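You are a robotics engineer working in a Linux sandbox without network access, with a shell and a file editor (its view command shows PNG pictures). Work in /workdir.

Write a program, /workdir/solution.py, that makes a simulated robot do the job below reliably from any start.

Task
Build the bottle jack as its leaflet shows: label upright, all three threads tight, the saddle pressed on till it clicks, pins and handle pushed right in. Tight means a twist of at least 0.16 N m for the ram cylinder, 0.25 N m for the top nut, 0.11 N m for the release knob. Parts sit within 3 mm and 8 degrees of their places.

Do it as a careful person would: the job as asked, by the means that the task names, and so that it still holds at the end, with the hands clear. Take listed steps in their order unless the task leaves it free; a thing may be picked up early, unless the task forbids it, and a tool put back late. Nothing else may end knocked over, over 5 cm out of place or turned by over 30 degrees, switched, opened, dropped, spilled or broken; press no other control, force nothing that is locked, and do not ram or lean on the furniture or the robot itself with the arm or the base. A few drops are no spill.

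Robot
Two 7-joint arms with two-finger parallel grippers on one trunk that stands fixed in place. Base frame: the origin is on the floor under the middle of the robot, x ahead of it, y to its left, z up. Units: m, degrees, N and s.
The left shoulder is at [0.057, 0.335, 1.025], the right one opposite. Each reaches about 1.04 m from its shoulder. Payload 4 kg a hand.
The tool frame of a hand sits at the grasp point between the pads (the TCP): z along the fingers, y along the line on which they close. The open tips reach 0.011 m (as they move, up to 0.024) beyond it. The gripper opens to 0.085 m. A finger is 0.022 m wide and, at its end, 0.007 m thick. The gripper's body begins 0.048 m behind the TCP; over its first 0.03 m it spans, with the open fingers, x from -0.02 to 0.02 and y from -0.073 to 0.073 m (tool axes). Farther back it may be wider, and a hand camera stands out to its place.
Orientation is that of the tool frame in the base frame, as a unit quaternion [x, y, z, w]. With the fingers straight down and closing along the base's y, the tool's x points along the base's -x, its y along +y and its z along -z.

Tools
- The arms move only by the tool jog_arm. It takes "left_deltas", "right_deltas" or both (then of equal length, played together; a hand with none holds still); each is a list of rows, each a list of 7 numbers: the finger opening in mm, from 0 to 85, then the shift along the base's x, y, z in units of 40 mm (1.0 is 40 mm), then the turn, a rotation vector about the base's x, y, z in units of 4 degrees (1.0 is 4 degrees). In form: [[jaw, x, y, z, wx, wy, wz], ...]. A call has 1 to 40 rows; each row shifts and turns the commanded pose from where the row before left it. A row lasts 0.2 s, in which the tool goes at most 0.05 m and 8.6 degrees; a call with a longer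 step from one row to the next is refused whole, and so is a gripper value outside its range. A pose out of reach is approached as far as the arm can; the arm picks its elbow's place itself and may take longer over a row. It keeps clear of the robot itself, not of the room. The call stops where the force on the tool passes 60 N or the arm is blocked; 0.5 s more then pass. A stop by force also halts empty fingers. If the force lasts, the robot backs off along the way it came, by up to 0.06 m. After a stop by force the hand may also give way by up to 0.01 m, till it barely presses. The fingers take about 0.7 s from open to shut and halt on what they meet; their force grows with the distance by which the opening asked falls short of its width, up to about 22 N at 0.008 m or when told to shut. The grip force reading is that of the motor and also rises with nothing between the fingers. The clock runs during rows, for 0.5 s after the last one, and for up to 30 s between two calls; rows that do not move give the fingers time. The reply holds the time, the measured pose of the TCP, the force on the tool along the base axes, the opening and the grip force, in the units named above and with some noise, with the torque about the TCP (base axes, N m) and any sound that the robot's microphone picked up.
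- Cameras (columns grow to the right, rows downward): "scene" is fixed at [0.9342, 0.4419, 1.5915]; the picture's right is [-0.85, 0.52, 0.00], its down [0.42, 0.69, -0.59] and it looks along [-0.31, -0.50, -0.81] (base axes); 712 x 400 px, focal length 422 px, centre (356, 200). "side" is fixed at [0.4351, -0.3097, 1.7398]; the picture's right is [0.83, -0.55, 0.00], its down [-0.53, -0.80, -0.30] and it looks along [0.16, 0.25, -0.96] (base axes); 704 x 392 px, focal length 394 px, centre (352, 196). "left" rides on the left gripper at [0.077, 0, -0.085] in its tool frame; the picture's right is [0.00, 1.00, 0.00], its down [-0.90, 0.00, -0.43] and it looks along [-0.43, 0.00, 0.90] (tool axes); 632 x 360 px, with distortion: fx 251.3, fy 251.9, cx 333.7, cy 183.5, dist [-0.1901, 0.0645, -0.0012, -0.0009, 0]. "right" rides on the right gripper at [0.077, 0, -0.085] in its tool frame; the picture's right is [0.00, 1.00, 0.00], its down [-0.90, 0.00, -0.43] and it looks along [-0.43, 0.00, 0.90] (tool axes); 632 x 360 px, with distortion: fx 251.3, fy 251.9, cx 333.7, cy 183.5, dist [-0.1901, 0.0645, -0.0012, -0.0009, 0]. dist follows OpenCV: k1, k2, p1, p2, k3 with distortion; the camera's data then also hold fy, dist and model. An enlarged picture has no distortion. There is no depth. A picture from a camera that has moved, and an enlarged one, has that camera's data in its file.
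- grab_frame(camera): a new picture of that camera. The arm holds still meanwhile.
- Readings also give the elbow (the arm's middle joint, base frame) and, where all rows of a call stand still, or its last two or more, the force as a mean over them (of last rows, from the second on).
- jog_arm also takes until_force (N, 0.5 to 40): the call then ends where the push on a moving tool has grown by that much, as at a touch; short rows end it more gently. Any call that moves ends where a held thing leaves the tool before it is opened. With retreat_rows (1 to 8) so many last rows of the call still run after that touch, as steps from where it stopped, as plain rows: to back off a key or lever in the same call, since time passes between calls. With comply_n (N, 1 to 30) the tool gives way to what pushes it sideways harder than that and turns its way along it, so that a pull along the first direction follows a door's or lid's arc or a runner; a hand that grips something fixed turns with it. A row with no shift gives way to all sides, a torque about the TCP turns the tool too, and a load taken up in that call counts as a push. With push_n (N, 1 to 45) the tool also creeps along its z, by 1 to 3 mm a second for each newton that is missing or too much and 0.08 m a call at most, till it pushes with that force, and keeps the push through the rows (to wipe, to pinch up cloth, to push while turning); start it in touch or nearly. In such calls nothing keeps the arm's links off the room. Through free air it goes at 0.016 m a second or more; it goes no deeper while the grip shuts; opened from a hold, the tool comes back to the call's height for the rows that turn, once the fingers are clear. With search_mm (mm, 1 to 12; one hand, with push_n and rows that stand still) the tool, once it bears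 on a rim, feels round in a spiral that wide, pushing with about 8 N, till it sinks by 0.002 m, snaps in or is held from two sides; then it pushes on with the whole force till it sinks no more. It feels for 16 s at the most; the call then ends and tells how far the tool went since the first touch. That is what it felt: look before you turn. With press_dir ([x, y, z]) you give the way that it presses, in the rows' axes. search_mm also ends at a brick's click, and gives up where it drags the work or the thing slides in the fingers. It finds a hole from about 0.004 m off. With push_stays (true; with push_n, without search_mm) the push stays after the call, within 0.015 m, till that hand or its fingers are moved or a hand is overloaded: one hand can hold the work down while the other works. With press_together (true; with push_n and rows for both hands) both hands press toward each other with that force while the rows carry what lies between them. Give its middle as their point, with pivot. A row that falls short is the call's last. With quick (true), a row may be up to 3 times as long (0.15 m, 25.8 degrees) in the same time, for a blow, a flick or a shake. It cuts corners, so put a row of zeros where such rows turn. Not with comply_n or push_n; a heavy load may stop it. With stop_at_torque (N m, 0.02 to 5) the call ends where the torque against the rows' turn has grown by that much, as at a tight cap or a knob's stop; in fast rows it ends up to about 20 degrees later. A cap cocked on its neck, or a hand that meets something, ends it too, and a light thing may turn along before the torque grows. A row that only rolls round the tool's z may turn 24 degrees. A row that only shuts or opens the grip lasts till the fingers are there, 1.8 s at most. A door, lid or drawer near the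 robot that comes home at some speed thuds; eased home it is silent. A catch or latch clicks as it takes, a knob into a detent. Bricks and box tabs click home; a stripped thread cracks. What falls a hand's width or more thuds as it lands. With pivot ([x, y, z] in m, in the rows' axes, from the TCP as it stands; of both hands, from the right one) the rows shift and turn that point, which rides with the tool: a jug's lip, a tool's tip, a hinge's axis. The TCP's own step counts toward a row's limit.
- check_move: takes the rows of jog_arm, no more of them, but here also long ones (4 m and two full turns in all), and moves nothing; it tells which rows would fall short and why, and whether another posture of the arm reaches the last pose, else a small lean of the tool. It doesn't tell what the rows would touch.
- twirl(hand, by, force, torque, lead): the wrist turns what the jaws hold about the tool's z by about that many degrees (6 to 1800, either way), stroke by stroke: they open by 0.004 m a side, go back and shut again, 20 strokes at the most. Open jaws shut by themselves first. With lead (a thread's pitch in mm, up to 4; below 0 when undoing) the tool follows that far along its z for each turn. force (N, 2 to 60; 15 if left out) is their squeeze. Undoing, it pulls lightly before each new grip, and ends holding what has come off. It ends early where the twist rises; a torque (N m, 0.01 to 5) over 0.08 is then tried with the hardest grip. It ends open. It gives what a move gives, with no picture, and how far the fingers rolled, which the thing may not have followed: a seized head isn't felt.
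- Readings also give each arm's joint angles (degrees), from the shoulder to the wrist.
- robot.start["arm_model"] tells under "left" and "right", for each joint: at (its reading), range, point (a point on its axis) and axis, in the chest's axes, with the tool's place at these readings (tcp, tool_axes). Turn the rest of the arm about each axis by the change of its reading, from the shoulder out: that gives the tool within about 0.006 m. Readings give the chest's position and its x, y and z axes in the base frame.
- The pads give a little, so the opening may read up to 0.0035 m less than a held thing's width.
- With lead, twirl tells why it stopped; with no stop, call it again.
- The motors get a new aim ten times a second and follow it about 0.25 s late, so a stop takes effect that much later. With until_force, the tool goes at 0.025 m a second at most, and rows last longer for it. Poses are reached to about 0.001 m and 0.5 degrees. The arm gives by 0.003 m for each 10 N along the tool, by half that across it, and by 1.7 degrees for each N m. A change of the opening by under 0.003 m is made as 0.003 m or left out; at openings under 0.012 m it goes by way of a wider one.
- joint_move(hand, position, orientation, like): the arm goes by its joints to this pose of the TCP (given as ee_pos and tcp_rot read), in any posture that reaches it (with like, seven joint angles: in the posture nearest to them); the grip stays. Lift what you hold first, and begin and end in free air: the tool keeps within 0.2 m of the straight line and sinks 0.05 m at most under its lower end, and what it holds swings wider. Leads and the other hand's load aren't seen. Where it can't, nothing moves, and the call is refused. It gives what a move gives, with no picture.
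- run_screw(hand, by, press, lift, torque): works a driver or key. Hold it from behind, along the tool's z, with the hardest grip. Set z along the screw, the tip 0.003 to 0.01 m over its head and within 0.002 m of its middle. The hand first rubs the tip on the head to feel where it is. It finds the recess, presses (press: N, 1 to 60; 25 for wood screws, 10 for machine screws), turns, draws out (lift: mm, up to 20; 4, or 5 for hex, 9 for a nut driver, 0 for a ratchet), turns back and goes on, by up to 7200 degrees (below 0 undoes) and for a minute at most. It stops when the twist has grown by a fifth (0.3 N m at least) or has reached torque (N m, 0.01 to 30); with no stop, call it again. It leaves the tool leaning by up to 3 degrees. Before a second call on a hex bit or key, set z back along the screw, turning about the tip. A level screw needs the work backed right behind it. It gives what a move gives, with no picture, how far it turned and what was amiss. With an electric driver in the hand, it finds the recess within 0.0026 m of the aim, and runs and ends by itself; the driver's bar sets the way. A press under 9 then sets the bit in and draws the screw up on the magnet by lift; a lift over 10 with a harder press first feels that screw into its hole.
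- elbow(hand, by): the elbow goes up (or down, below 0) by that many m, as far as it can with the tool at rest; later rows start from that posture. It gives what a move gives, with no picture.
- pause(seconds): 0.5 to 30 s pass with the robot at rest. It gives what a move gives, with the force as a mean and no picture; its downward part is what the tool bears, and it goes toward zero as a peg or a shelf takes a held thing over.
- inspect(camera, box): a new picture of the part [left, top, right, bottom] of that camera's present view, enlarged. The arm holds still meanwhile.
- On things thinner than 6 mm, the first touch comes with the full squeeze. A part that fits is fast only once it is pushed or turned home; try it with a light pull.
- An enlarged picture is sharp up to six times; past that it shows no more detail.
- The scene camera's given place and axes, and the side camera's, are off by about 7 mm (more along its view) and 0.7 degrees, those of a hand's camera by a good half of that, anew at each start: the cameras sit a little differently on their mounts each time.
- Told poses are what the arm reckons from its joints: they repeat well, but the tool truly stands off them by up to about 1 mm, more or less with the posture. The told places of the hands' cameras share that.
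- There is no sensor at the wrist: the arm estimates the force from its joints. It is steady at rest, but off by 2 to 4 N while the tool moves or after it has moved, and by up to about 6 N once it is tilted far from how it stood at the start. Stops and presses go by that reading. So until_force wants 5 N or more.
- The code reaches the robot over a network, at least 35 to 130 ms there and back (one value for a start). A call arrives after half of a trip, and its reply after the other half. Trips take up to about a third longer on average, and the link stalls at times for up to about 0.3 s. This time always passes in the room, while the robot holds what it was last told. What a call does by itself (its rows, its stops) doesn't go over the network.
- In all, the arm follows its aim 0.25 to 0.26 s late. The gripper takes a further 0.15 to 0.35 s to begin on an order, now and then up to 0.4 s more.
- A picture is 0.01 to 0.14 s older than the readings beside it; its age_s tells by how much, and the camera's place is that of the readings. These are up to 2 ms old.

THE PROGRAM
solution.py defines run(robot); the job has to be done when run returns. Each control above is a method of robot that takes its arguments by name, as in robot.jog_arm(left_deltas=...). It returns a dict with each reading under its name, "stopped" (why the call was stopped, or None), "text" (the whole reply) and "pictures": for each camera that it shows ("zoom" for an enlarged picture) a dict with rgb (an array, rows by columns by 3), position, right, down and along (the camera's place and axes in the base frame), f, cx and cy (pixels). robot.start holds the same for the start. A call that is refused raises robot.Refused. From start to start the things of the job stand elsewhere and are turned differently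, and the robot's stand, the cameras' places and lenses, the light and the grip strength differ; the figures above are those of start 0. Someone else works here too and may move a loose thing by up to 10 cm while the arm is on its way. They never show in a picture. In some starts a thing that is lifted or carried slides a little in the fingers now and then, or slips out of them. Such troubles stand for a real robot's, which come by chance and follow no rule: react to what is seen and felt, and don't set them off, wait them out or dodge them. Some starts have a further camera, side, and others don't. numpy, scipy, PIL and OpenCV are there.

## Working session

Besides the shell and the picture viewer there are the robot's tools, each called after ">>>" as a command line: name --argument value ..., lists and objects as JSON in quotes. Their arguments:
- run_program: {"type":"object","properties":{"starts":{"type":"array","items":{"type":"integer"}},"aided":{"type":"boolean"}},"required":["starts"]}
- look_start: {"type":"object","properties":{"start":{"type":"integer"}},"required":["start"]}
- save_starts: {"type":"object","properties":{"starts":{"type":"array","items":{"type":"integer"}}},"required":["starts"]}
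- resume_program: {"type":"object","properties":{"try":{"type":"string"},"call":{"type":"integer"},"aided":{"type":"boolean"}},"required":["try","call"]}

Start 0 reads:
clock: 0.0
left_ee_pos: [0.4856, 0.2439, 1.014]
left_tcp_rot: [0.0, 1.0, -0.001, 0.0]
left_contact_force: [0.0, 0.0, 0.0]
left_ft_torque: [0.0, 0.0, 0.0]
left_opening: 0.0851
left_grip_force: 0.0
left_joint angles: [-31.3, 37.6, -74.7, 88.0, 36.3, 82.3, 134.7]
left_elbow: [0.2699, 0.4701, 1.362]
right_ee_pos: [0.4284, -0.1663, 1.0613]
right_tcp_rot: [0.0, 1.0, 0.0, 0.0]
right_contact_force: [0.0, 0.0, 0.0]
right_ft_torque: [0.0, 0.0, 0.0]
right_opening: 0.0851
right_grip_force: 0.1
right_joint angles: [-9.0, 18.3, -45.0, 87.5, 13.1, 79.6, 143.1]
right_elbow: [0.185, -0.357, 1.4261]
chest position: [-0.0, 0.0001, 1.0248]
chest axes: [[1.0, -0.0002, 0.0], [0.0002, 1.0, 0.0], [0.0, 0.0, 1.0]]
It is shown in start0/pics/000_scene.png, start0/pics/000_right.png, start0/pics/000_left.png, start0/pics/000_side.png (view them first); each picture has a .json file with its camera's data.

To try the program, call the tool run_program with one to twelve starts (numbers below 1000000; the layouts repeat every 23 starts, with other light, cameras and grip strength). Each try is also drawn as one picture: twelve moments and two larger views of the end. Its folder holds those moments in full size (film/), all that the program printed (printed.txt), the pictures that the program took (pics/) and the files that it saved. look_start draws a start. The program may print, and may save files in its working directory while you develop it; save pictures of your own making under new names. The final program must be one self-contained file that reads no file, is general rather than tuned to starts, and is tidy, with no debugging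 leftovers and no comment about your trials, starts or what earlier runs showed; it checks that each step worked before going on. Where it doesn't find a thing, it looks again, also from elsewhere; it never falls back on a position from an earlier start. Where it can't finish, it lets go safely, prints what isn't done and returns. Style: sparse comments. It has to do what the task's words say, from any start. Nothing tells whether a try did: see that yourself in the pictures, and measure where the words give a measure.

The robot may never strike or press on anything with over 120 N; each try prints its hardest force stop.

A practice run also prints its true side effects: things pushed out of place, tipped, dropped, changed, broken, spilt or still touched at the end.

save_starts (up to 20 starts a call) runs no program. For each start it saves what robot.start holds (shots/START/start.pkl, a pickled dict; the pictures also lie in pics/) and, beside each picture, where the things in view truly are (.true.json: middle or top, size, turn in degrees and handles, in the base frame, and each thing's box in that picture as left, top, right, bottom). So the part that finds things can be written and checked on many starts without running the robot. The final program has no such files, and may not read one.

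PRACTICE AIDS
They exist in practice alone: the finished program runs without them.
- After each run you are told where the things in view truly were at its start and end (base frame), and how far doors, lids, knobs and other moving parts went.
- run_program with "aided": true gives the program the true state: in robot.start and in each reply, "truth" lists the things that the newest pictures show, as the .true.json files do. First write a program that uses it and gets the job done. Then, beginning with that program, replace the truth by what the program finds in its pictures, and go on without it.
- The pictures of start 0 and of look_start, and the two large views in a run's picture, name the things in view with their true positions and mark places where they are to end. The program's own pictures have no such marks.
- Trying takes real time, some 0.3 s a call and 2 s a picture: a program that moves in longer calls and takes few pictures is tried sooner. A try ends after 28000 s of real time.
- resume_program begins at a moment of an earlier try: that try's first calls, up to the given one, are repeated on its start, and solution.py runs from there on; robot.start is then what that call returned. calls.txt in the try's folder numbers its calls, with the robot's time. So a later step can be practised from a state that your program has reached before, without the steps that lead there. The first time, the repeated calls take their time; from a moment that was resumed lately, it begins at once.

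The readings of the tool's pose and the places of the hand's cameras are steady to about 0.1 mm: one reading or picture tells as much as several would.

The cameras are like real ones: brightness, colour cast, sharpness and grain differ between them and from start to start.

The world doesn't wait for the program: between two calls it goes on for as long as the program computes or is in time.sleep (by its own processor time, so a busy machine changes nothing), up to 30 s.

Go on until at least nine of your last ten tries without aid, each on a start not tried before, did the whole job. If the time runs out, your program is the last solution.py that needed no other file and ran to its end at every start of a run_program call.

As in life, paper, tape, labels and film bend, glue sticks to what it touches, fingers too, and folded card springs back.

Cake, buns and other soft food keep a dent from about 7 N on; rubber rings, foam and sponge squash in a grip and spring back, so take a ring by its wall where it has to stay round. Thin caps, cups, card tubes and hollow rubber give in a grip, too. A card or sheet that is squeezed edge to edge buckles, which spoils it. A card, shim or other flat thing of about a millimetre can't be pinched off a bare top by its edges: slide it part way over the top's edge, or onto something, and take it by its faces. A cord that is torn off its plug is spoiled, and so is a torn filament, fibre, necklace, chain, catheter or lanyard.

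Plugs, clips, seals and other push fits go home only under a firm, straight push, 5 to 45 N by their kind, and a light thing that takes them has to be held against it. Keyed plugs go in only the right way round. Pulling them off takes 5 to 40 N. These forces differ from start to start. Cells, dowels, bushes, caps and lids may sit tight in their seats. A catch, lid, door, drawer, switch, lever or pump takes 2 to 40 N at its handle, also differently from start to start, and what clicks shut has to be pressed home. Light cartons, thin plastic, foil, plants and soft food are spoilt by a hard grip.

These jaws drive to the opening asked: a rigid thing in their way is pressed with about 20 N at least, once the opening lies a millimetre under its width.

```bash
cd /workdir; ls -laR . | head -50; cat start0/pics/*.json; nproc; python3 -c "import cv2, scipy, numpy; print(cv2.__version__, scipy.__version__, numpy.__version__)"; pip list 2>/dev/null
```

```text
.:
total 16
drwxr-xr-x  4 agent agent 4096 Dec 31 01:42 .
drwxr-xr-x 22 root  root  4096 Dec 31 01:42 ..
drwxr-xr-x  2 agent agent 4096 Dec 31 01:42 pics
drwxr-xr-x  3 agent agent 4096 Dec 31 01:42 start0

./pics:
total 8
drwxr-xr-x 2 agent agent 4096 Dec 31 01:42 .
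drwxr-xr-x 4 agent agent 4096 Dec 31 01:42 ..

./start0:
total 12
drwxr-xr-x 3 agent agent 4096 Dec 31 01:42 .
drwxr-xr-x 4 agent agent 4096 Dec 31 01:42 ..
drwxr-xr-x 2 agent agent 4096 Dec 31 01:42 pics

./start0/pics:
total 1656
drwxr-xr-x 2 agent agent   4096 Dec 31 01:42 .
drwxr-xr-x 3 agent agent   4096 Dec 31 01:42 ..
-rw-r--r-- 1 agent agent    274 Jan  1  1970 000_left.json
-rw-r--r-- 1 agent agent 369710 Jan  1  1970 000_left.png
-rw-r--r-- 1 agent agent    276 Jan  1  1970 000_right.json
-rw-r--r-- 1 agent agent 358495 Jan  1  1970 000_right.png
-rw-r--r-- 1 agent agent    196 Jan  1  1970 000_scene.json
-rw-r--r-- 1 agent agent 474473 Jan  1  1970 000_scene.png
-rw-r--r-- 1 agent agent    199 Jan  1  1970 000_side.json
-rw-r--r-- 1 agent agent 458996 Jan  1  1970 000_side.png
{"position": [0.4084, 0.2447, 1.0973], "right": [-0.0002, 1.0, 0.0003], "down": [0.9026, 0.0001, 0.4305], "along": [0.4305, 0.0003, -0.9026], "f": 251.3, "cx": 333.7, "cy": 183.5, "fy": 251.9, "dist": [-0.1901, 0.0645, -0.0012, -0.0009, 0], "model": "radial", "age_s": 0.05}{"position": [0.3522, -0.1653, 1.1457], "right": [0.0011, 1.0, 0.0012], "down": [0.9019, -0.0015, 0.4319], "along": [0.4319, 0.0006, -0.9019], "f": 251.3, "cx": 333.7, "cy": 183.5, "fy": 251.9, "dist": [-0.1901, 0.0645, -0.0012, -0.0009, 0], "model": "radial", "age_s": 0.036}{"position": [0.9342, 0.4419, 1.5915], "right": [-0.8522, 0.5233, 0.0], "down": [0.4234, 0.6894, -0.5878], "along": [-0.3076, -0.5009, -0.809], "f": 421.6, "cx": 356.0, "cy": 200.0, "age_s": 0.03}{"position": [0.4351, -0.3097, 1.7398], "right": [0.8347, -0.5508, 0.0], "down": [-0.5261, -0.7974, -0.2955], "along": [0.1628, 0.2467, -0.9553], "f": 393.9, "cx": 352.0, "cy": 196.0, "age_s": 0.038}2
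4.12.0 1.16.1 2.3.5
```

View /workdir/start0/pics/000_scene.png

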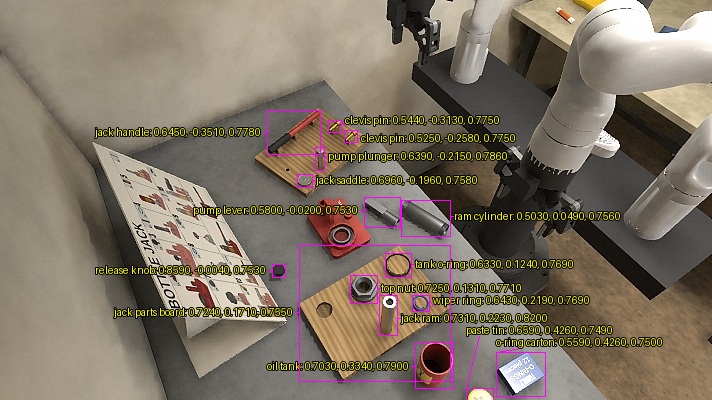

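View /workdir/start0/pics/000_side.png

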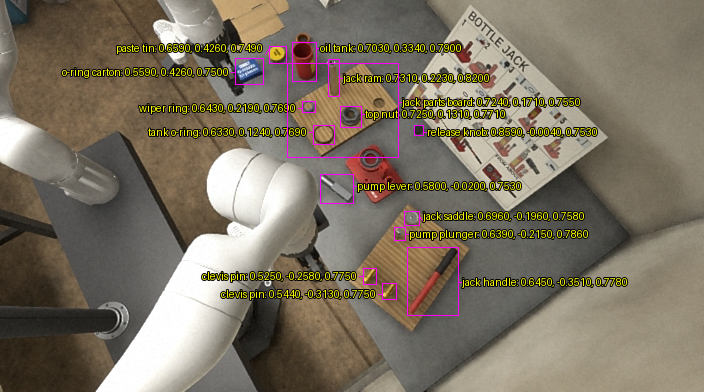

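View /workdir/start0/pics/000_left.png

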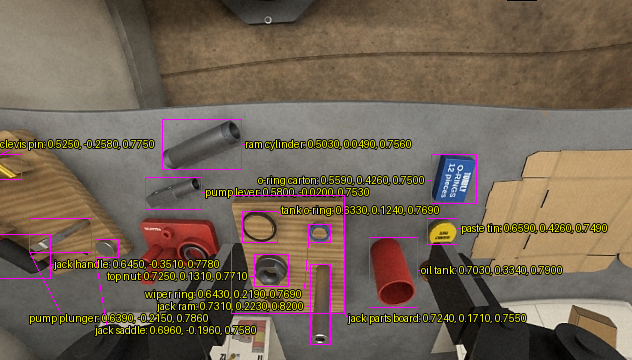

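View /workdir/start0/pics/000_right.png

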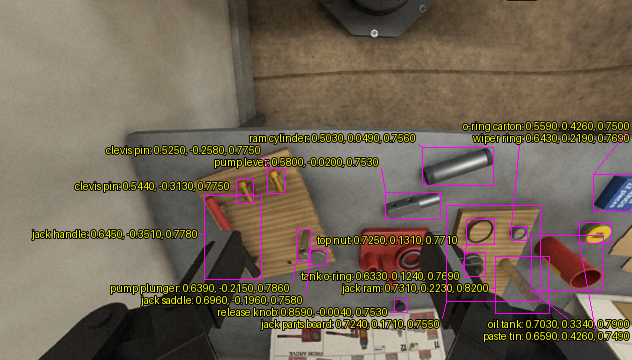

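>>> save_starts --starts '[0,1,2,3,4,5,6,7,8,9,10,11,12,13,14,15,16,17,18,19]'

```text
shots/0: start.pkl, pics/000_scene.true.json, pics/000_right.true.json, pics/000_left.true.json, pics/000_side.true.json
shots/1: start.pkl, pics/000_scene.true.json, pics/000_right.true.json, pics/000_left.true.json, pics/000_side.true.json
shots/2: start.pkl, pics/000_scene.true.json, pics/000_right.true.json, pics/000_left.true.json, pics/000_side.true.json
shots/3: start.pkl, pics/000_scene.true.json, pics/000_right.true.json, pics/000_left.true.json, pics/000_side.true.json
shots/4: start.pkl, pics/000_scene.true.json, pics/000_right.true.json, pics/000_left.true.json, pics/000_side.true.json
shots/5: start.pkl, pics/000_scene.true.json, pics/000_right.true.json, pics/000_left.true.json, pics/000_side.true.json
shots/6: start.pkl, pics/000_scene.true.json, pics/000_right.true.json, pics/000_left.true.json, pics/000_side.true.json
shots/7: start.pkl, pics/000_scene.true.json, pics/000_right.true.json, pics/000_left.true.json, pics/000_side.true.json
shots/8: start.pkl, pics/000_scene.true.json, pics/000_right.true.json, pics/000_left.true.json, pics/000_side.true.json
shots/9: start.pkl, pics/000_scene.true.json, pics/000_right.true.json, pics/000_left.true.json, pics/000_side.true.json
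shots/10: start.pkl, pics/000_scene.true.json, pics/000_right.true.json, pics/000_left.true.json, pics/000_side.true.json
shots/11: start.pkl, pics/000_scene.true.json, pics/000_right.true.json, pics/000_left.true.json, pics/000_side.true.json
shots/12: start.pkl, pics/000_scene.true.json, pics/000_right.true.json, pics/000_left.true.json, pics/000_side.true.json
shots/13: start.pkl, pics/000_scene.true.json, pics/000_right.true.json, pics/000_left.true.json, pics/000_side.true.json
shots/14: start.pkl, pics/000_scene.true.json, pics/000_right.true.json, pics/000_left.true.json, pics/000_side.true.json
shots/15: start.pkl, pics/000_scene.true.json, pics/000_right.true.json, pics/000_left.true.json, pics/000_side.true.json
shots/16: start.pkl, pics/000_scene.true.json, pics/000_right.true.json, pics/000_left.true.json, pics/000_side.true.json
shots/17: start.pkl, pics/000_scene.true.json, pics/000_right.true.json, pics/000_left.true.json, pics/000_side.true.json
shots/18: start.pkl, pics/000_scene.true.json, pics/000_right.true.json, pics/000_left.true.json, pics/000_side.true.json
shots/19: start.pkl, pics/000_scene.true.json, pics/000_right.true.json, pics/000_left.true.json, pics/000_side.true.json
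```

```bash
cd /workdir; ls shots shots/0 shots/0/*; cat shots/0/pics/*scene*.true.json; python3 -c "
import pickle
d=pickle.load(open('shots/0/start.pkl','rb'))
for k,v in d.items():
    if k!='pictures': print(k,v)
for k,v in d['pictures'].items(): print(k,{a:(b if a!='rgb' else b.shape) for a,b in v.items()})
"
```

```text
shots/0/start.pkl

shots:
0
1
10
11
12
13
14
15
16
17
18
19
2
3
4
5
6
7
8
9

shots/0:
pics
start.pkl

shots/0/pics:
000_left.json
000_left.png
000_left.true.json
000_right.json
000_right.png
000_right.true.json
000_scene.json
000_scene.png
000_scene.true.json
000_side.json
000_side.png
000_side.true.json
{"time_s": 0.0, "things": [{"name": "tank o-ring", "centre": [0.633, 0.124, 0.769], "size": [0.058, 0.058, 0.006], "yaw": -89.0, "tilt": 0, "foot_top_z": [0.766, 0.772], "box": [385, 253, 411, 277]}, {"name": "oil tank", "centre": [0.703, 0.334, 0.79], "size": [0.056, 0.056, 0.1], "yaw": 72.0, "tilt": 0, "foot_top_z": [0.74, 0.84], "box": [415, 342, 453, 388]}, {"name": "jack ram", "centre": [0.731, 0.223, 0.82], "size": [0.024, 0.024, 0.149], "yaw": -89.0, "tilt": 0, "foot_top_z": [0.746, 0.895], "box": [379, 295, 397, 335]}, {"name": "wiper ring", "centre": [0.643, 0.219, 0.769], "size": [0.035, 0.035, 0.006], "yaw": -89.0, "tilt": 0, "foot_top_z": [0.766, 0.772], "box": [412, 295, 429, 311]}, {"name": "pump plunger", "centre": [0.639, -0.215, 0.786], "size": [0.02, 0.014, 0.08], "yaw": -71.0, "tilt": 0, "foot_top_z": [0.746, 0.826], "box": [315, 147, 324, 170]}, {"name": "pump lever", "centre": [0.58, -0.02, 0.753], "size": [0.096, 0.021, 0.025], "yaw": 108.0, "tilt": 0, "foot_top_z": [0.74, 0.765], "box": [364, 197, 400, 227]}, {"name": "clevis pin", "centre": [0.525, -0.258, 0.775], "size": [0.016, 0.04, 0.016], "yaw": -71.0, "tilt": 0, "foot_top_z":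 [0.767, 0.783], "box": [344, 130, 357, 142]}, {"name": "clevis pin", "centre": [0.544, -0.313, 0.775], "size": [0.016, 0.04, 0.016], "yaw": -71.0, "tilt": 0, "foot_top_z": [0.767, 0.783], "box": [328, 120, 341, 132]}, {"name": "jack handle", "centre": [0.645, -0.351, 0.778], "size": [0.19, 0.02, 0.02], "yaw": 19.0, "tilt": 4, "foot_top_z": [0.767, 0.789], "box": [267, 110, 320, 154]}, {"name": "ram cylinder", "centre": [0.503, 0.049, 0.756], "size": [0.032, 0.032, 0.118], "yaw": -70.0, "tilt": 90, "foot_top_z": [0.74, 0.772], "box": [401, 200, 450, 236]}, {"name": "top nut", "centre": [0.725, 0.131, 0.771], "size": [0.057, 0.057, 0.026], "yaw": -89.0, "tilt": 0, "foot_top_z": [0.758, 0.784], "box": [350, 275, 377, 303]}, {"name": "jack saddle", "centre": [0.696, -0.196, 0.758], "size": [0.036, 0.036, 0.02], "yaw": -71.0, "tilt": 0, "foot_top_z": [0.748, 0.768], "box": [297, 174, 312, 187]}, {"name": "release knob", "centre": [0.859, -0.004, 0.753], "size": [0.026, 0.026, 0.027], "yaw": -24.0, "tilt": 0, "foot_top_z": [0.74, 0.767], "box": [272, 264, 285, 277]}, {"name": "o-ring carton", "centre": [0.559, 0.426, 0.75], "size": [0.07, 0.05, 0.02], "yaw": -4.0, "tilt": 0, "foot_top_z": [0.74, 0.76], "box": [496, 352, 545, 396]}, {"name": "jack parts board", "centre": [0.724, 0.171, 0.755], "size": [0.176, 0.26, 0.03], "yaw": -89.0, "tilt": 0, "foot_top_z": [0.74, 0.769], "box": [299, 245, 450, 381]}, {"name": "paste tin", "centre": [0.659, 0.426, 0.749], "size": [0.048, 0.046, 0.019], "yaw": -90.0, "tilt": 0, "foot_top_z": [0.74, 0.759], "box": [466, 388, 493, 400]}]}stopped None
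text clock: 0.0
left_ee_pos: [0.4856, 0.2439, 1.014]
left_tcp_rot: [0.0, 1.0, -0.001, 0.0]
left_contact_force: [0.0, 0.0, 0.0]
left_ft_torque: [0.0, 0.0, 0.0]
left_opening: 0.0851
left_grip_force: 0.0
left_joint angles: [-31.3, 37.6, -74.7, 88.0, 36.3, 82.3, 134.7]
left_elbow: [0.2699, 0.4701, 1.362]
right_ee_pos: [0.4284, -0.1663, 1.0613]
right_tcp_rot: [0.0, 1.0, 0.0, 0.0]
right_contact_force: [0.0, 0.0, 0.0]
right_ft_torque: [0.0, 0.0, 0.0]
right_opening: 0.0851
right_grip_force: 0.1
right_joint angles: [-9.0, 18.3, -45.0, 87.5, 13.1, 79.6, 143.1]
right_elbow: [0.185, -0.357, 1.4261]
chest position: [-0.0, 0.0001, 1.0248]
chest axes: [[1.0, -0.0002, 0.0], [0.0002, 1.0, 0.0], [0.0, 0.0, 1.0]]
clock 0.0
left_ee_pos [0.4856, 0.2439, 1.014]
left_tcp_rot [0.0, 1.0, -0.001, 0.0]
left_contact_force [0.0, 0.0, 0.0]
left_ft_torque [0.0, 0.0, 0.0]
left_opening 0.0851
left_grip_force 0.0
left_joint angles [-31.3, 37.6, -74.7, 88.0, 36.3, 82.3, 134.7]
left_elbow [0.2699, 0.4701, 1.362]
right_ee_pos [0.4284, -0.1663, 1.0613]
right_tcp_rot [0.0, 1.0, 0.0, 0.0]
right_contact_force [0.0, 0.0, 0.0]
right_ft_torque [0.0, 0.0, 0.0]
right_opening 0.0851
right_grip_force 0.1
right_joint angles [-9.0, 18.3, -45.0, 87.5, 13.1, 79.6, 143.1]
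right_elbow [0.185, -0.357, 1.4261]
chest position [-0.0, 0.0001, 1.0248]
chest axes [[1.0, -0.0002, 0.0], [0.0002, 1.0, 0.0], [0.0, 0.0, 1.0]]
arm_model {'left': {'at': [-31.34, 37.6, -74.67, 88.03, 36.34, 82.29, 134.74], 'range': [[-175.0, 175.0], [-126.0, 126.0], [-175.0, 175.0], [2.0, 145.0], [-175.0, 175.0], [-117.0, 117.0], [-175.0, 175.0]], 'point': [[0.06, 0.33, -0.1284], [0.0572, 0.3346, 0.0], [0.1635, 0.4068, 0.1667], [0.2698, 0.4696, 0.3371], [0.4121, 0.319, 0.313], [0.4859, 0.2444, 0.2988], [0.4856, 0.2441, 0.1313]], 'axis': [[0.0, 0.0, -1.0], [-0.5202, 0.8541, 0.0], [0.5211, 0.3174, 0.7923], [0.5151, 0.6233, -0.5884], [0.6981, -0.7034, -0.1339], [0.7097, 0.7046, -0.0014], [-0.0008, -0.0012, -1.0]], 'slides': [False, False, False, False, False, False, False], 'tcp': [0.4855, 0.2439, -0.0107], 'tool_axes': [[-1.0, -0.0009, 0.0008], [-0.0009, 1.0, -0.0012], [-0.0008, -0.0012, -1.0]]}, 'right': {'at': [-9.02, 18.27, -45.03, 87.46, 13.05, 79.65, 143.07], 'range': [[-175.0, 175.0], [-126.0, 126.0], [-175.0, 175.0], [2.0, 145.0], [-175.0, 175.0], [-117.0, 117.0], [-175.0, 175.0]], 'point': [[0.06, -0.33, -0.1284], [0.0592, -0.3353, 0.0], [0.1233, -0.3519, 0.1998], [0.1849, -0.3572, 0.401], [0.3453, -0.2289, 0.365], [0.4285, -0.1662, 0.346], [0.4285, -0.166, 0.1786]], 'axis': [[0.0, 0.0, 1.0], [0.1567, 0.9876, 0.0], [-0.3095, 0.0491, -0.9496], [-0.5528, 0.8033, 0.2217], [-0.7866, -0.5908, 0.1793], [-0.6006, 0.7995, -0.0005], [-0.0006, 0.0001, 1.0]], 'slides': [False, False, False, False, False, False, False], 'tcp': [0.4286, -0.1661, 0.0365], 'tool_axes': [[-1.0, 0.0003, -0.0006], [0.0003, 1.0, -0.0001], [0.0006, -0.0001, -1.0]]}}
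scene {'position': array([0.9342, 0.4419, 1.5915]), 'right': array([-0.8522,  0.5233,  0.    ]), 'down': array([ 0.4234,  0.6894, -0.5878]), 'along': array([-0.3076, -0.5009, -0.809 ]), 'f': 421.6, 'cx': 356.0, 'cy': 200.0, 'age_s': 0.03, 'rgb': (400, 712, 3)}
right {'position': array([ 0.3522, -0.1653,  1.1457]), 'right': array([0.0011, 1.    , 0.0012]), 'down': array([ 0.9019, -0.0015,  0.4319]), 'along': array([ 4.319e-01,  6.000e-04, -9.019e-01]), 'f': 251.3, 'cx': 333.7, 'cy': 183.5, 'fy': 251.9, 'dist': array([-0.1901,  0.0645, -0.0012, -0.0009,  0.    ]), 'model': 'radial', 'age_s': 0.036, 'rgb': (360, 632, 3)}
left {'position': array([0.4084, 0.2447, 1.0973]), 'right': array([-2.e-04,  1.e+00,  3.e-04]), 'down': array([9.026e-01, 1.000e-04, 4.305e-01]), 'along': array([ 4.305e-01,  3.000e-04, -9.026e-01]), 'f': 251.3, 'cx': 333.7, 'cy': 183.5, 'fy': 251.9, 'dist': array([-0.1901,  0.0645, -0.0012, -0.0009,  0.    ]), 'model': 'radial', 'age_s': 0.05, 'rgb': (360, 632, 3)}
side {'position': array([ 0.4351, -0.3097,  1.7398]), 'right': array([ 0.8347, -0.5508,  0.    ]), 'down': array([-0.5261, -0.7974, -0.2955]), 'along': array([ 0.1628,  0.2467, -0.9553]), 'f': 393.9, 'cx': 352.0, 'cy': 196.0, 'age_s': 0.038, 'rgb': (392, 704, 3)}
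```

```bash
cd /workdir; cat > solution.py <<'EOF'
import numpy as np
def run(robot):
    robot.inspect(camera="side", box=[410,0,610,215])
    robot.inspect(camera="side", box=[420,10,530,110])
    robot.inspect(camera="side", box=[470,40,580,140])
    robot.inspect(camera="side", box=[430,80,540,180])
    robot.inspect(camera="side", box=[480,100,600,210])
    robot.inspect(camera="scene", box=[295,185,385,265])
    robot.inspect(camera="side", box=[335,135,415,210])
    robot.inspect(camera="scene", box=[245,100,365,200])
    robot.inspect(camera="scene", box=[340,240,460,400])
EOF
python3 -c "
from PIL import Image
ims=[Image.open(f'shots/{i}/pics/000_scene.png') for i in range(20)]
print([im.size for im in ims])
for k in range(2):
    W=Image.new('RGB',(720*3,410*4))
    for j,im in enumerate(ims[k*12:k*12+12]): W.paste(im,((j%3)*720,(j//3)*410))
    W.save(f'/tmp/m{k}.png')
"
```

```text
[(712, 400), (712, 400), (712, 400), (712, 400), (712, 400), (712, 400), (712, 400), (712, 400), (712, 400), (712, 400), (712, 400), (712, 400), (712, 400), (712, 400), (712, 400), (712, 400), (712, 400), (712, 400), (712, 400), (712, 400)]
```

>>> run_program --starts '[0]'

```text
start 0: the program ran to its end; ended at 1 s after 9 calls; force stops 0; side effects: none; picture: runs/002_start0/film.png
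truly, at the start (base frame, m): tank o-ring middle [0.633, 0.124, 0.769], turned -89.0 degrees; oil tank middle [0.703, 0.334, 0.79], turned 72.0 degrees; jack ram middle [0.731, 0.223, 0.82], turned -89.0 degrees; wiper ring middle [0.643, 0.219, 0.769], turned -89.0 degrees; pump plunger middle [0.639, -0.215, 0.786], turned -71.0 degrees; pump lever middle [0.58, -0.02, 0.753], turned 108.0 degrees; clevis pin middle [0.525, -0.258, 0.775], turned -71.0 degrees; clevis pin middle [0.544, -0.313, 0.775], turned -71.0 degrees; jack handle middle [0.645, -0.351, 0.778], turned 19.0 degrees; ram cylinder middle [0.503, 0.049, 0.756], turned -70.0 degrees; top nut middle [0.725, 0.131, 0.771], turned -89.0 degrees; jack saddle middle [0.696, -0.196, 0.758], turned -71.0 degrees; release knob middle [0.859, -0.004, 0.753], turned -24.0 degrees; o-ring carton middle [0.559, 0.426, 0.75], turned -4.0 degrees; jack parts board middle [0.724, 0.171, 0.755], turned -89.0 degrees; paste tin middle [0.659, 0.426, 0.749], turned -90.0 degrees
truly, at the end (base frame, m): tank o-ring middle [0.633, 0.124, 0.769], turned -89.0 degrees; oil tank middle [0.703, 0.334, 0.79], turned 72.0 degrees; jack ram middle [0.731, 0.223, 0.82], turned -89.0 degrees; wiper ring middle [0.643, 0.219, 0.769], turned -89.0 degrees; pump plunger middle [0.639, -0.215, 0.786], turned -71.0 degrees; pump lever middle [0.58, -0.02, 0.753], turned 108.0 degrees; clevis pin middle [0.525, -0.258, 0.775], turned -71.0 degrees; clevis pin middle [0.544, -0.313, 0.775], turned -71.0 degrees; jack handle middle [0.645, -0.351, 0.778], turned 19.0 degrees; ram cylinder middle [0.503, 0.049, 0.756], turned -70.0 degrees; top nut middle [0.725, 0.131, 0.771], turned -89.0 degrees; jack saddle middle [0.696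, -0.196, 0.758], turned -71.0 degrees; release knob middle [0.859, -0.004, 0.753], turned -24.0 degrees; o-ring carton middle [0.559, 0.426, 0.75], turned -4.0 degrees; jack parts board middle [0.724, 0.171, 0.755], turned -89.0 degrees; paste tin middle [0.659, 0.426, 0.749], turned -90.0 degrees
```

View /tmp/m0.png

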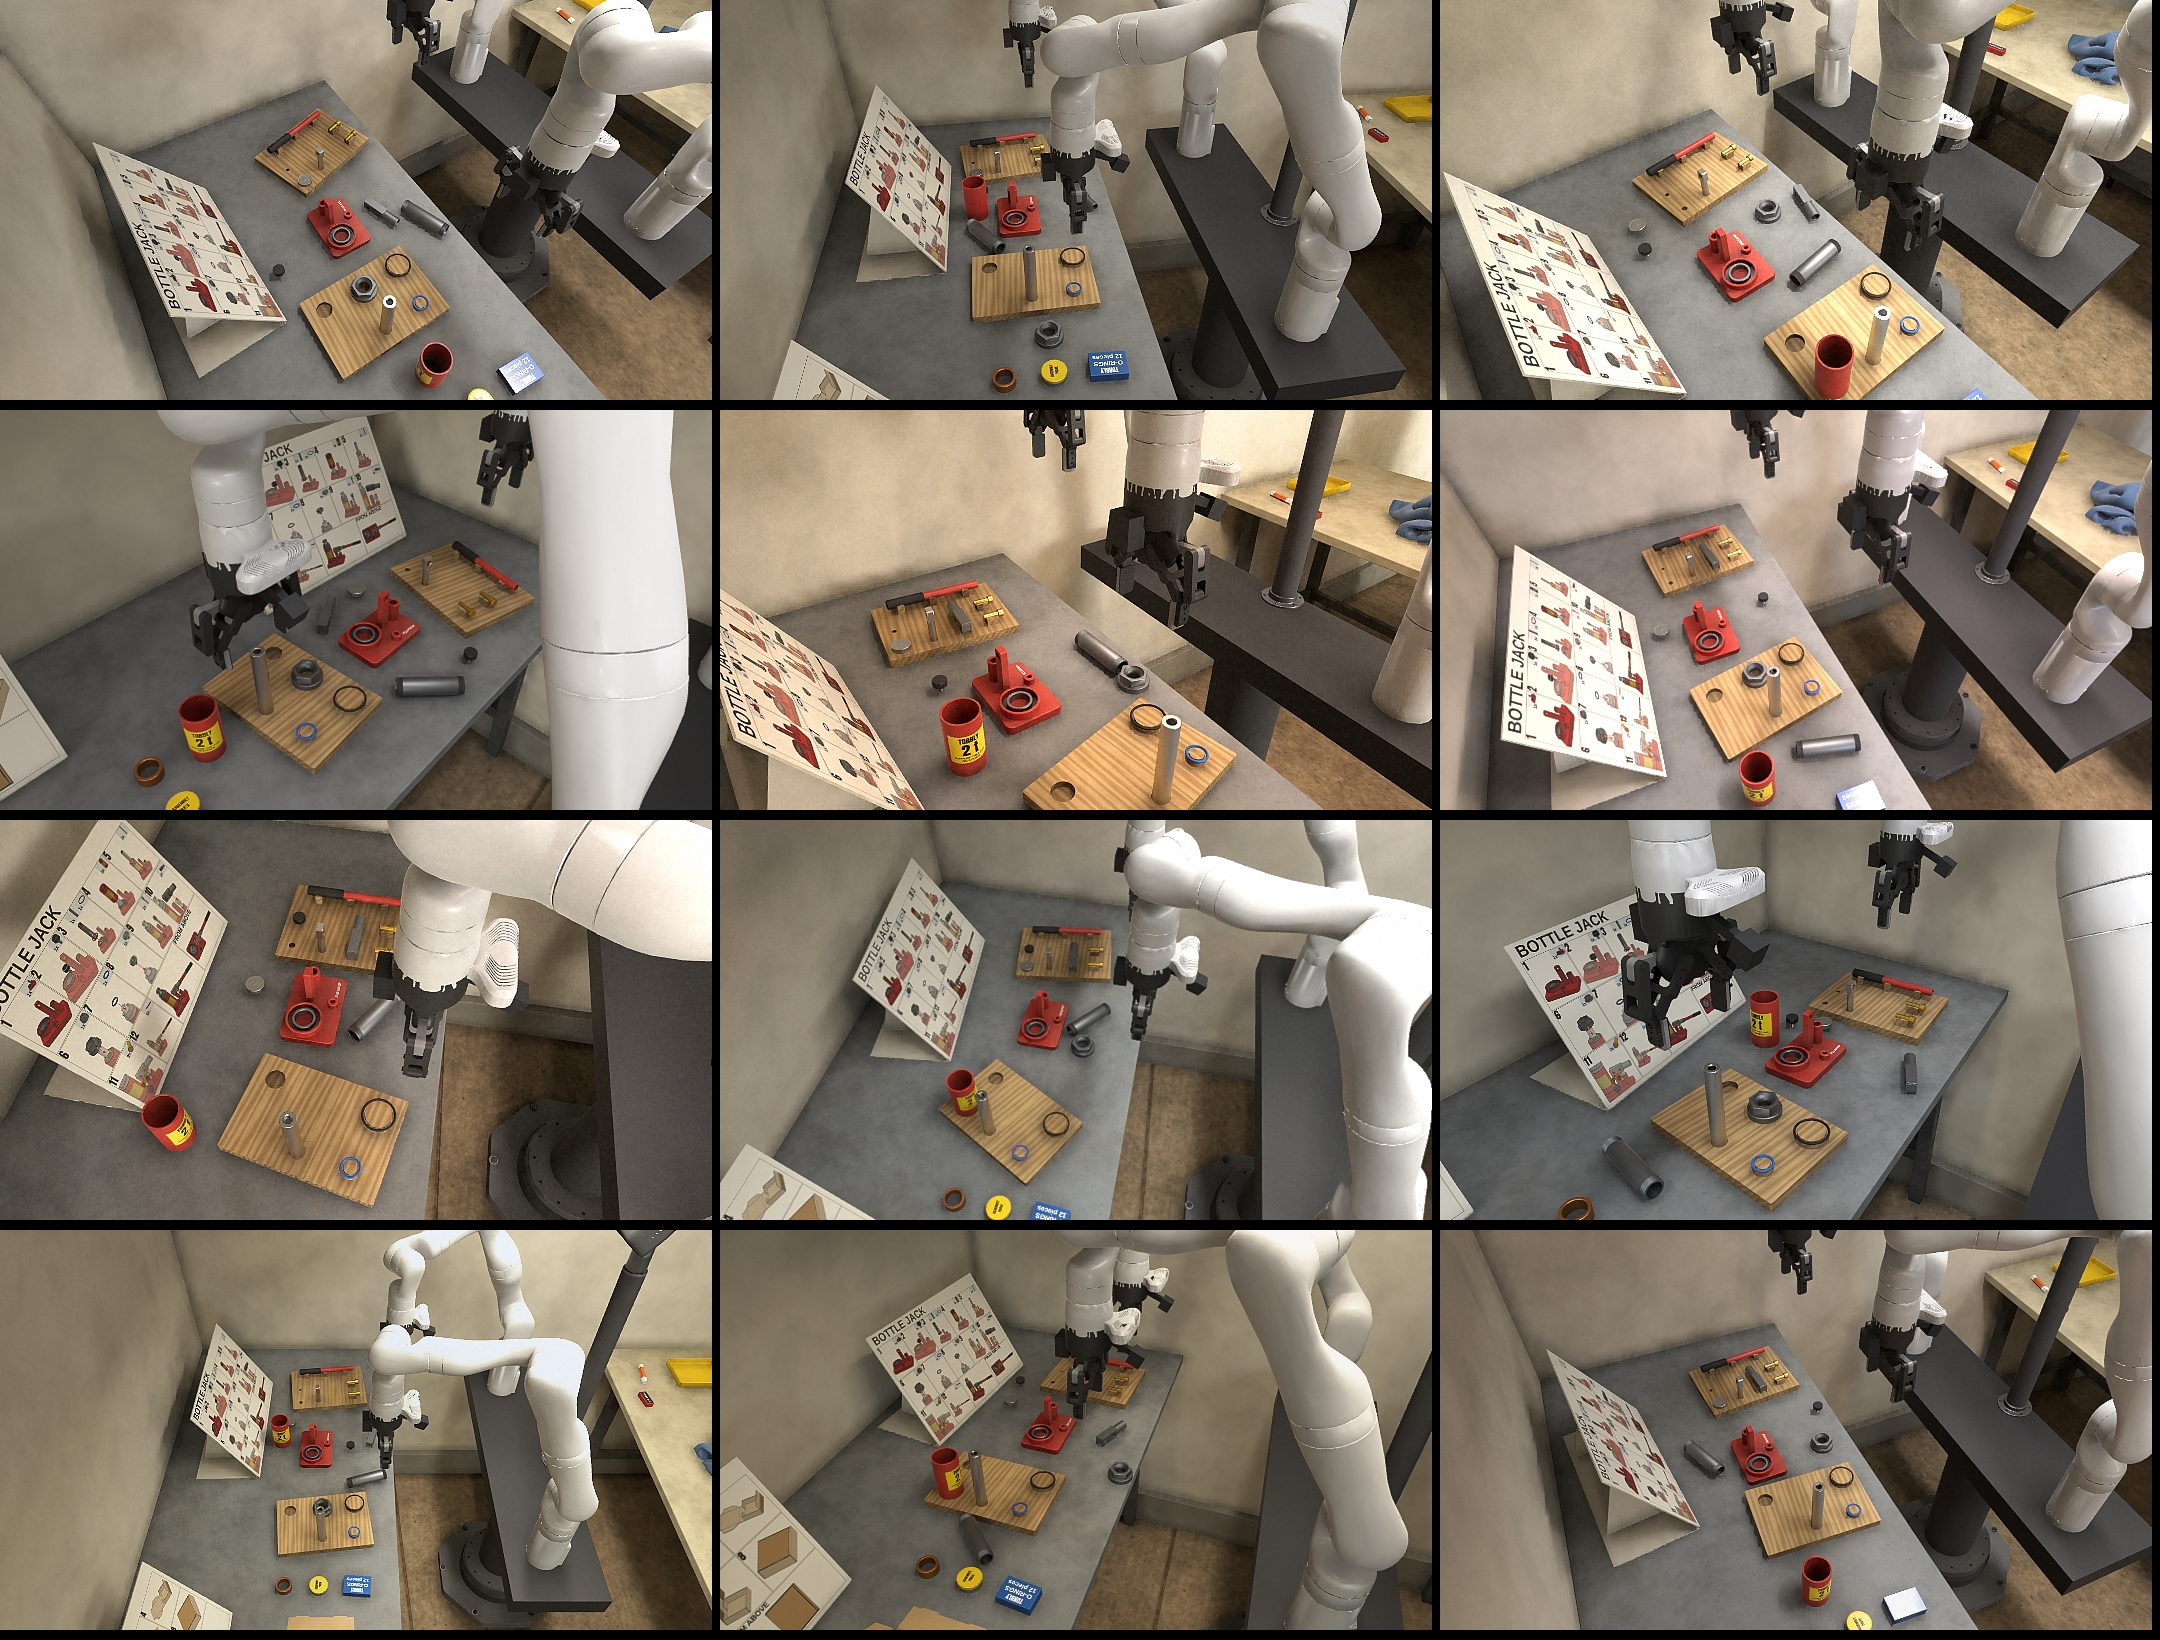

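```bash
cd /workdir; ls -R runs | head -60; cat runs/002_start0/calls.txt; python3 -c "
from PIL import Image
import glob
for f in sorted(glob.glob('runs/002_start0/pics/*.png')): print(f, Image.open(f).size)"
```

```text
runs:
002_start0

runs/002_start0:
calls.txt
film
film.png
pics
printed.txt
solution.py

runs/002_start0/film:
00_0s.png
01_0s.png
02_0s.png
03_0s.png
04_0s.png
05_0s.png
06_1s.png
07_1s.png
08_1s.png
09_1s.png
10_1s.png
11_1s.png

runs/002_start0/pics:
000_left.json
000_left.png
000_right.json
000_right.png
000_scene.json
000_scene.png
000_side.json
000_side.png
001_zoom.json
001_zoom.png
002_zoom.json
002_zoom.png
003_zoom.json
003_zoom.png
004_zoom.json
004_zoom.png
005_zoom.json
005_zoom.png
006_zoom.json
006_zoom.png
007_zoom.json
007_zoom.png
008_zoom.json
008_zoom.png
009_zoom.json
009_zoom.png
1 0.1 s inspect
2 0.2 s inspect
3 0.2 s inspect
4 0.3 s inspect
5 0.4 s inspect
6 0.5 s inspect
7 0.6 s inspect
8 0.7 s inspect
9 0.8 s inspect
runs/002_start0/pics/000_left.png (632, 360)
runs/002_start0/pics/000_right.png (632, 360)
runs/002_start0/pics/000_scene.png (712, 400)
runs/002_start0/pics/000_side.png (704, 392)
runs/002_start0/pics/001_zoom.png (704, 392)
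runs/002_start0/pics/002_zoom.png (704, 392)
runs/002_start0/pics/003_zoom.png (704, 392)
runs/002_start0/pics/004_zoom.png (704, 392)
runs/002_start0/pics/005_zoom.png (704, 392)
runs/002_start0/pics/006_zoom.png (712, 400)
runs/002_start0/pics/007_zoom.png (704, 392)
runs/002_start0/pics/008_zoom.png (712, 400)
runs/002_start0/pics/009_zoom.png (712, 400)
```

```bash
cd /workdir; mkdir -p tools; cat > tools/mont.py <<'EOF'
import sys
from PIL import Image
out=sys.argv[1]; nc=int(sys.argv[2]); fs=sys.argv[3:]
ims=[Image.open(f).convert('RGB') for f in fs]
w=max(i.size[0] for i in ims); h=max(i.size[1] for i in ims)
nr=(len(ims)+nc-1)//nc
W=Image.new('RGB',(w*nc,h*nr))
for j,im in enumerate(ims): W.paste(im,((j%nc)*w,(j//nc)*h))
W.save(out)
EOF
python3 tools/mont.py /tmp/m.png 3 runs/002_start0/pics/00?_zoom.png; cat runs/002_start0/pics/001_zoom.json
```

```text
{"position": [0.4351, -0.3097, 1.7398], "right": [0.8347, -0.5508, 0.0], "down": [-0.5261, -0.7974, -0.2955], "along": [0.1628, 0.2467, -0.9553], "f": 718.1, "cx": 63.9, "cy": 357.4, "age_s": 0.041}
```

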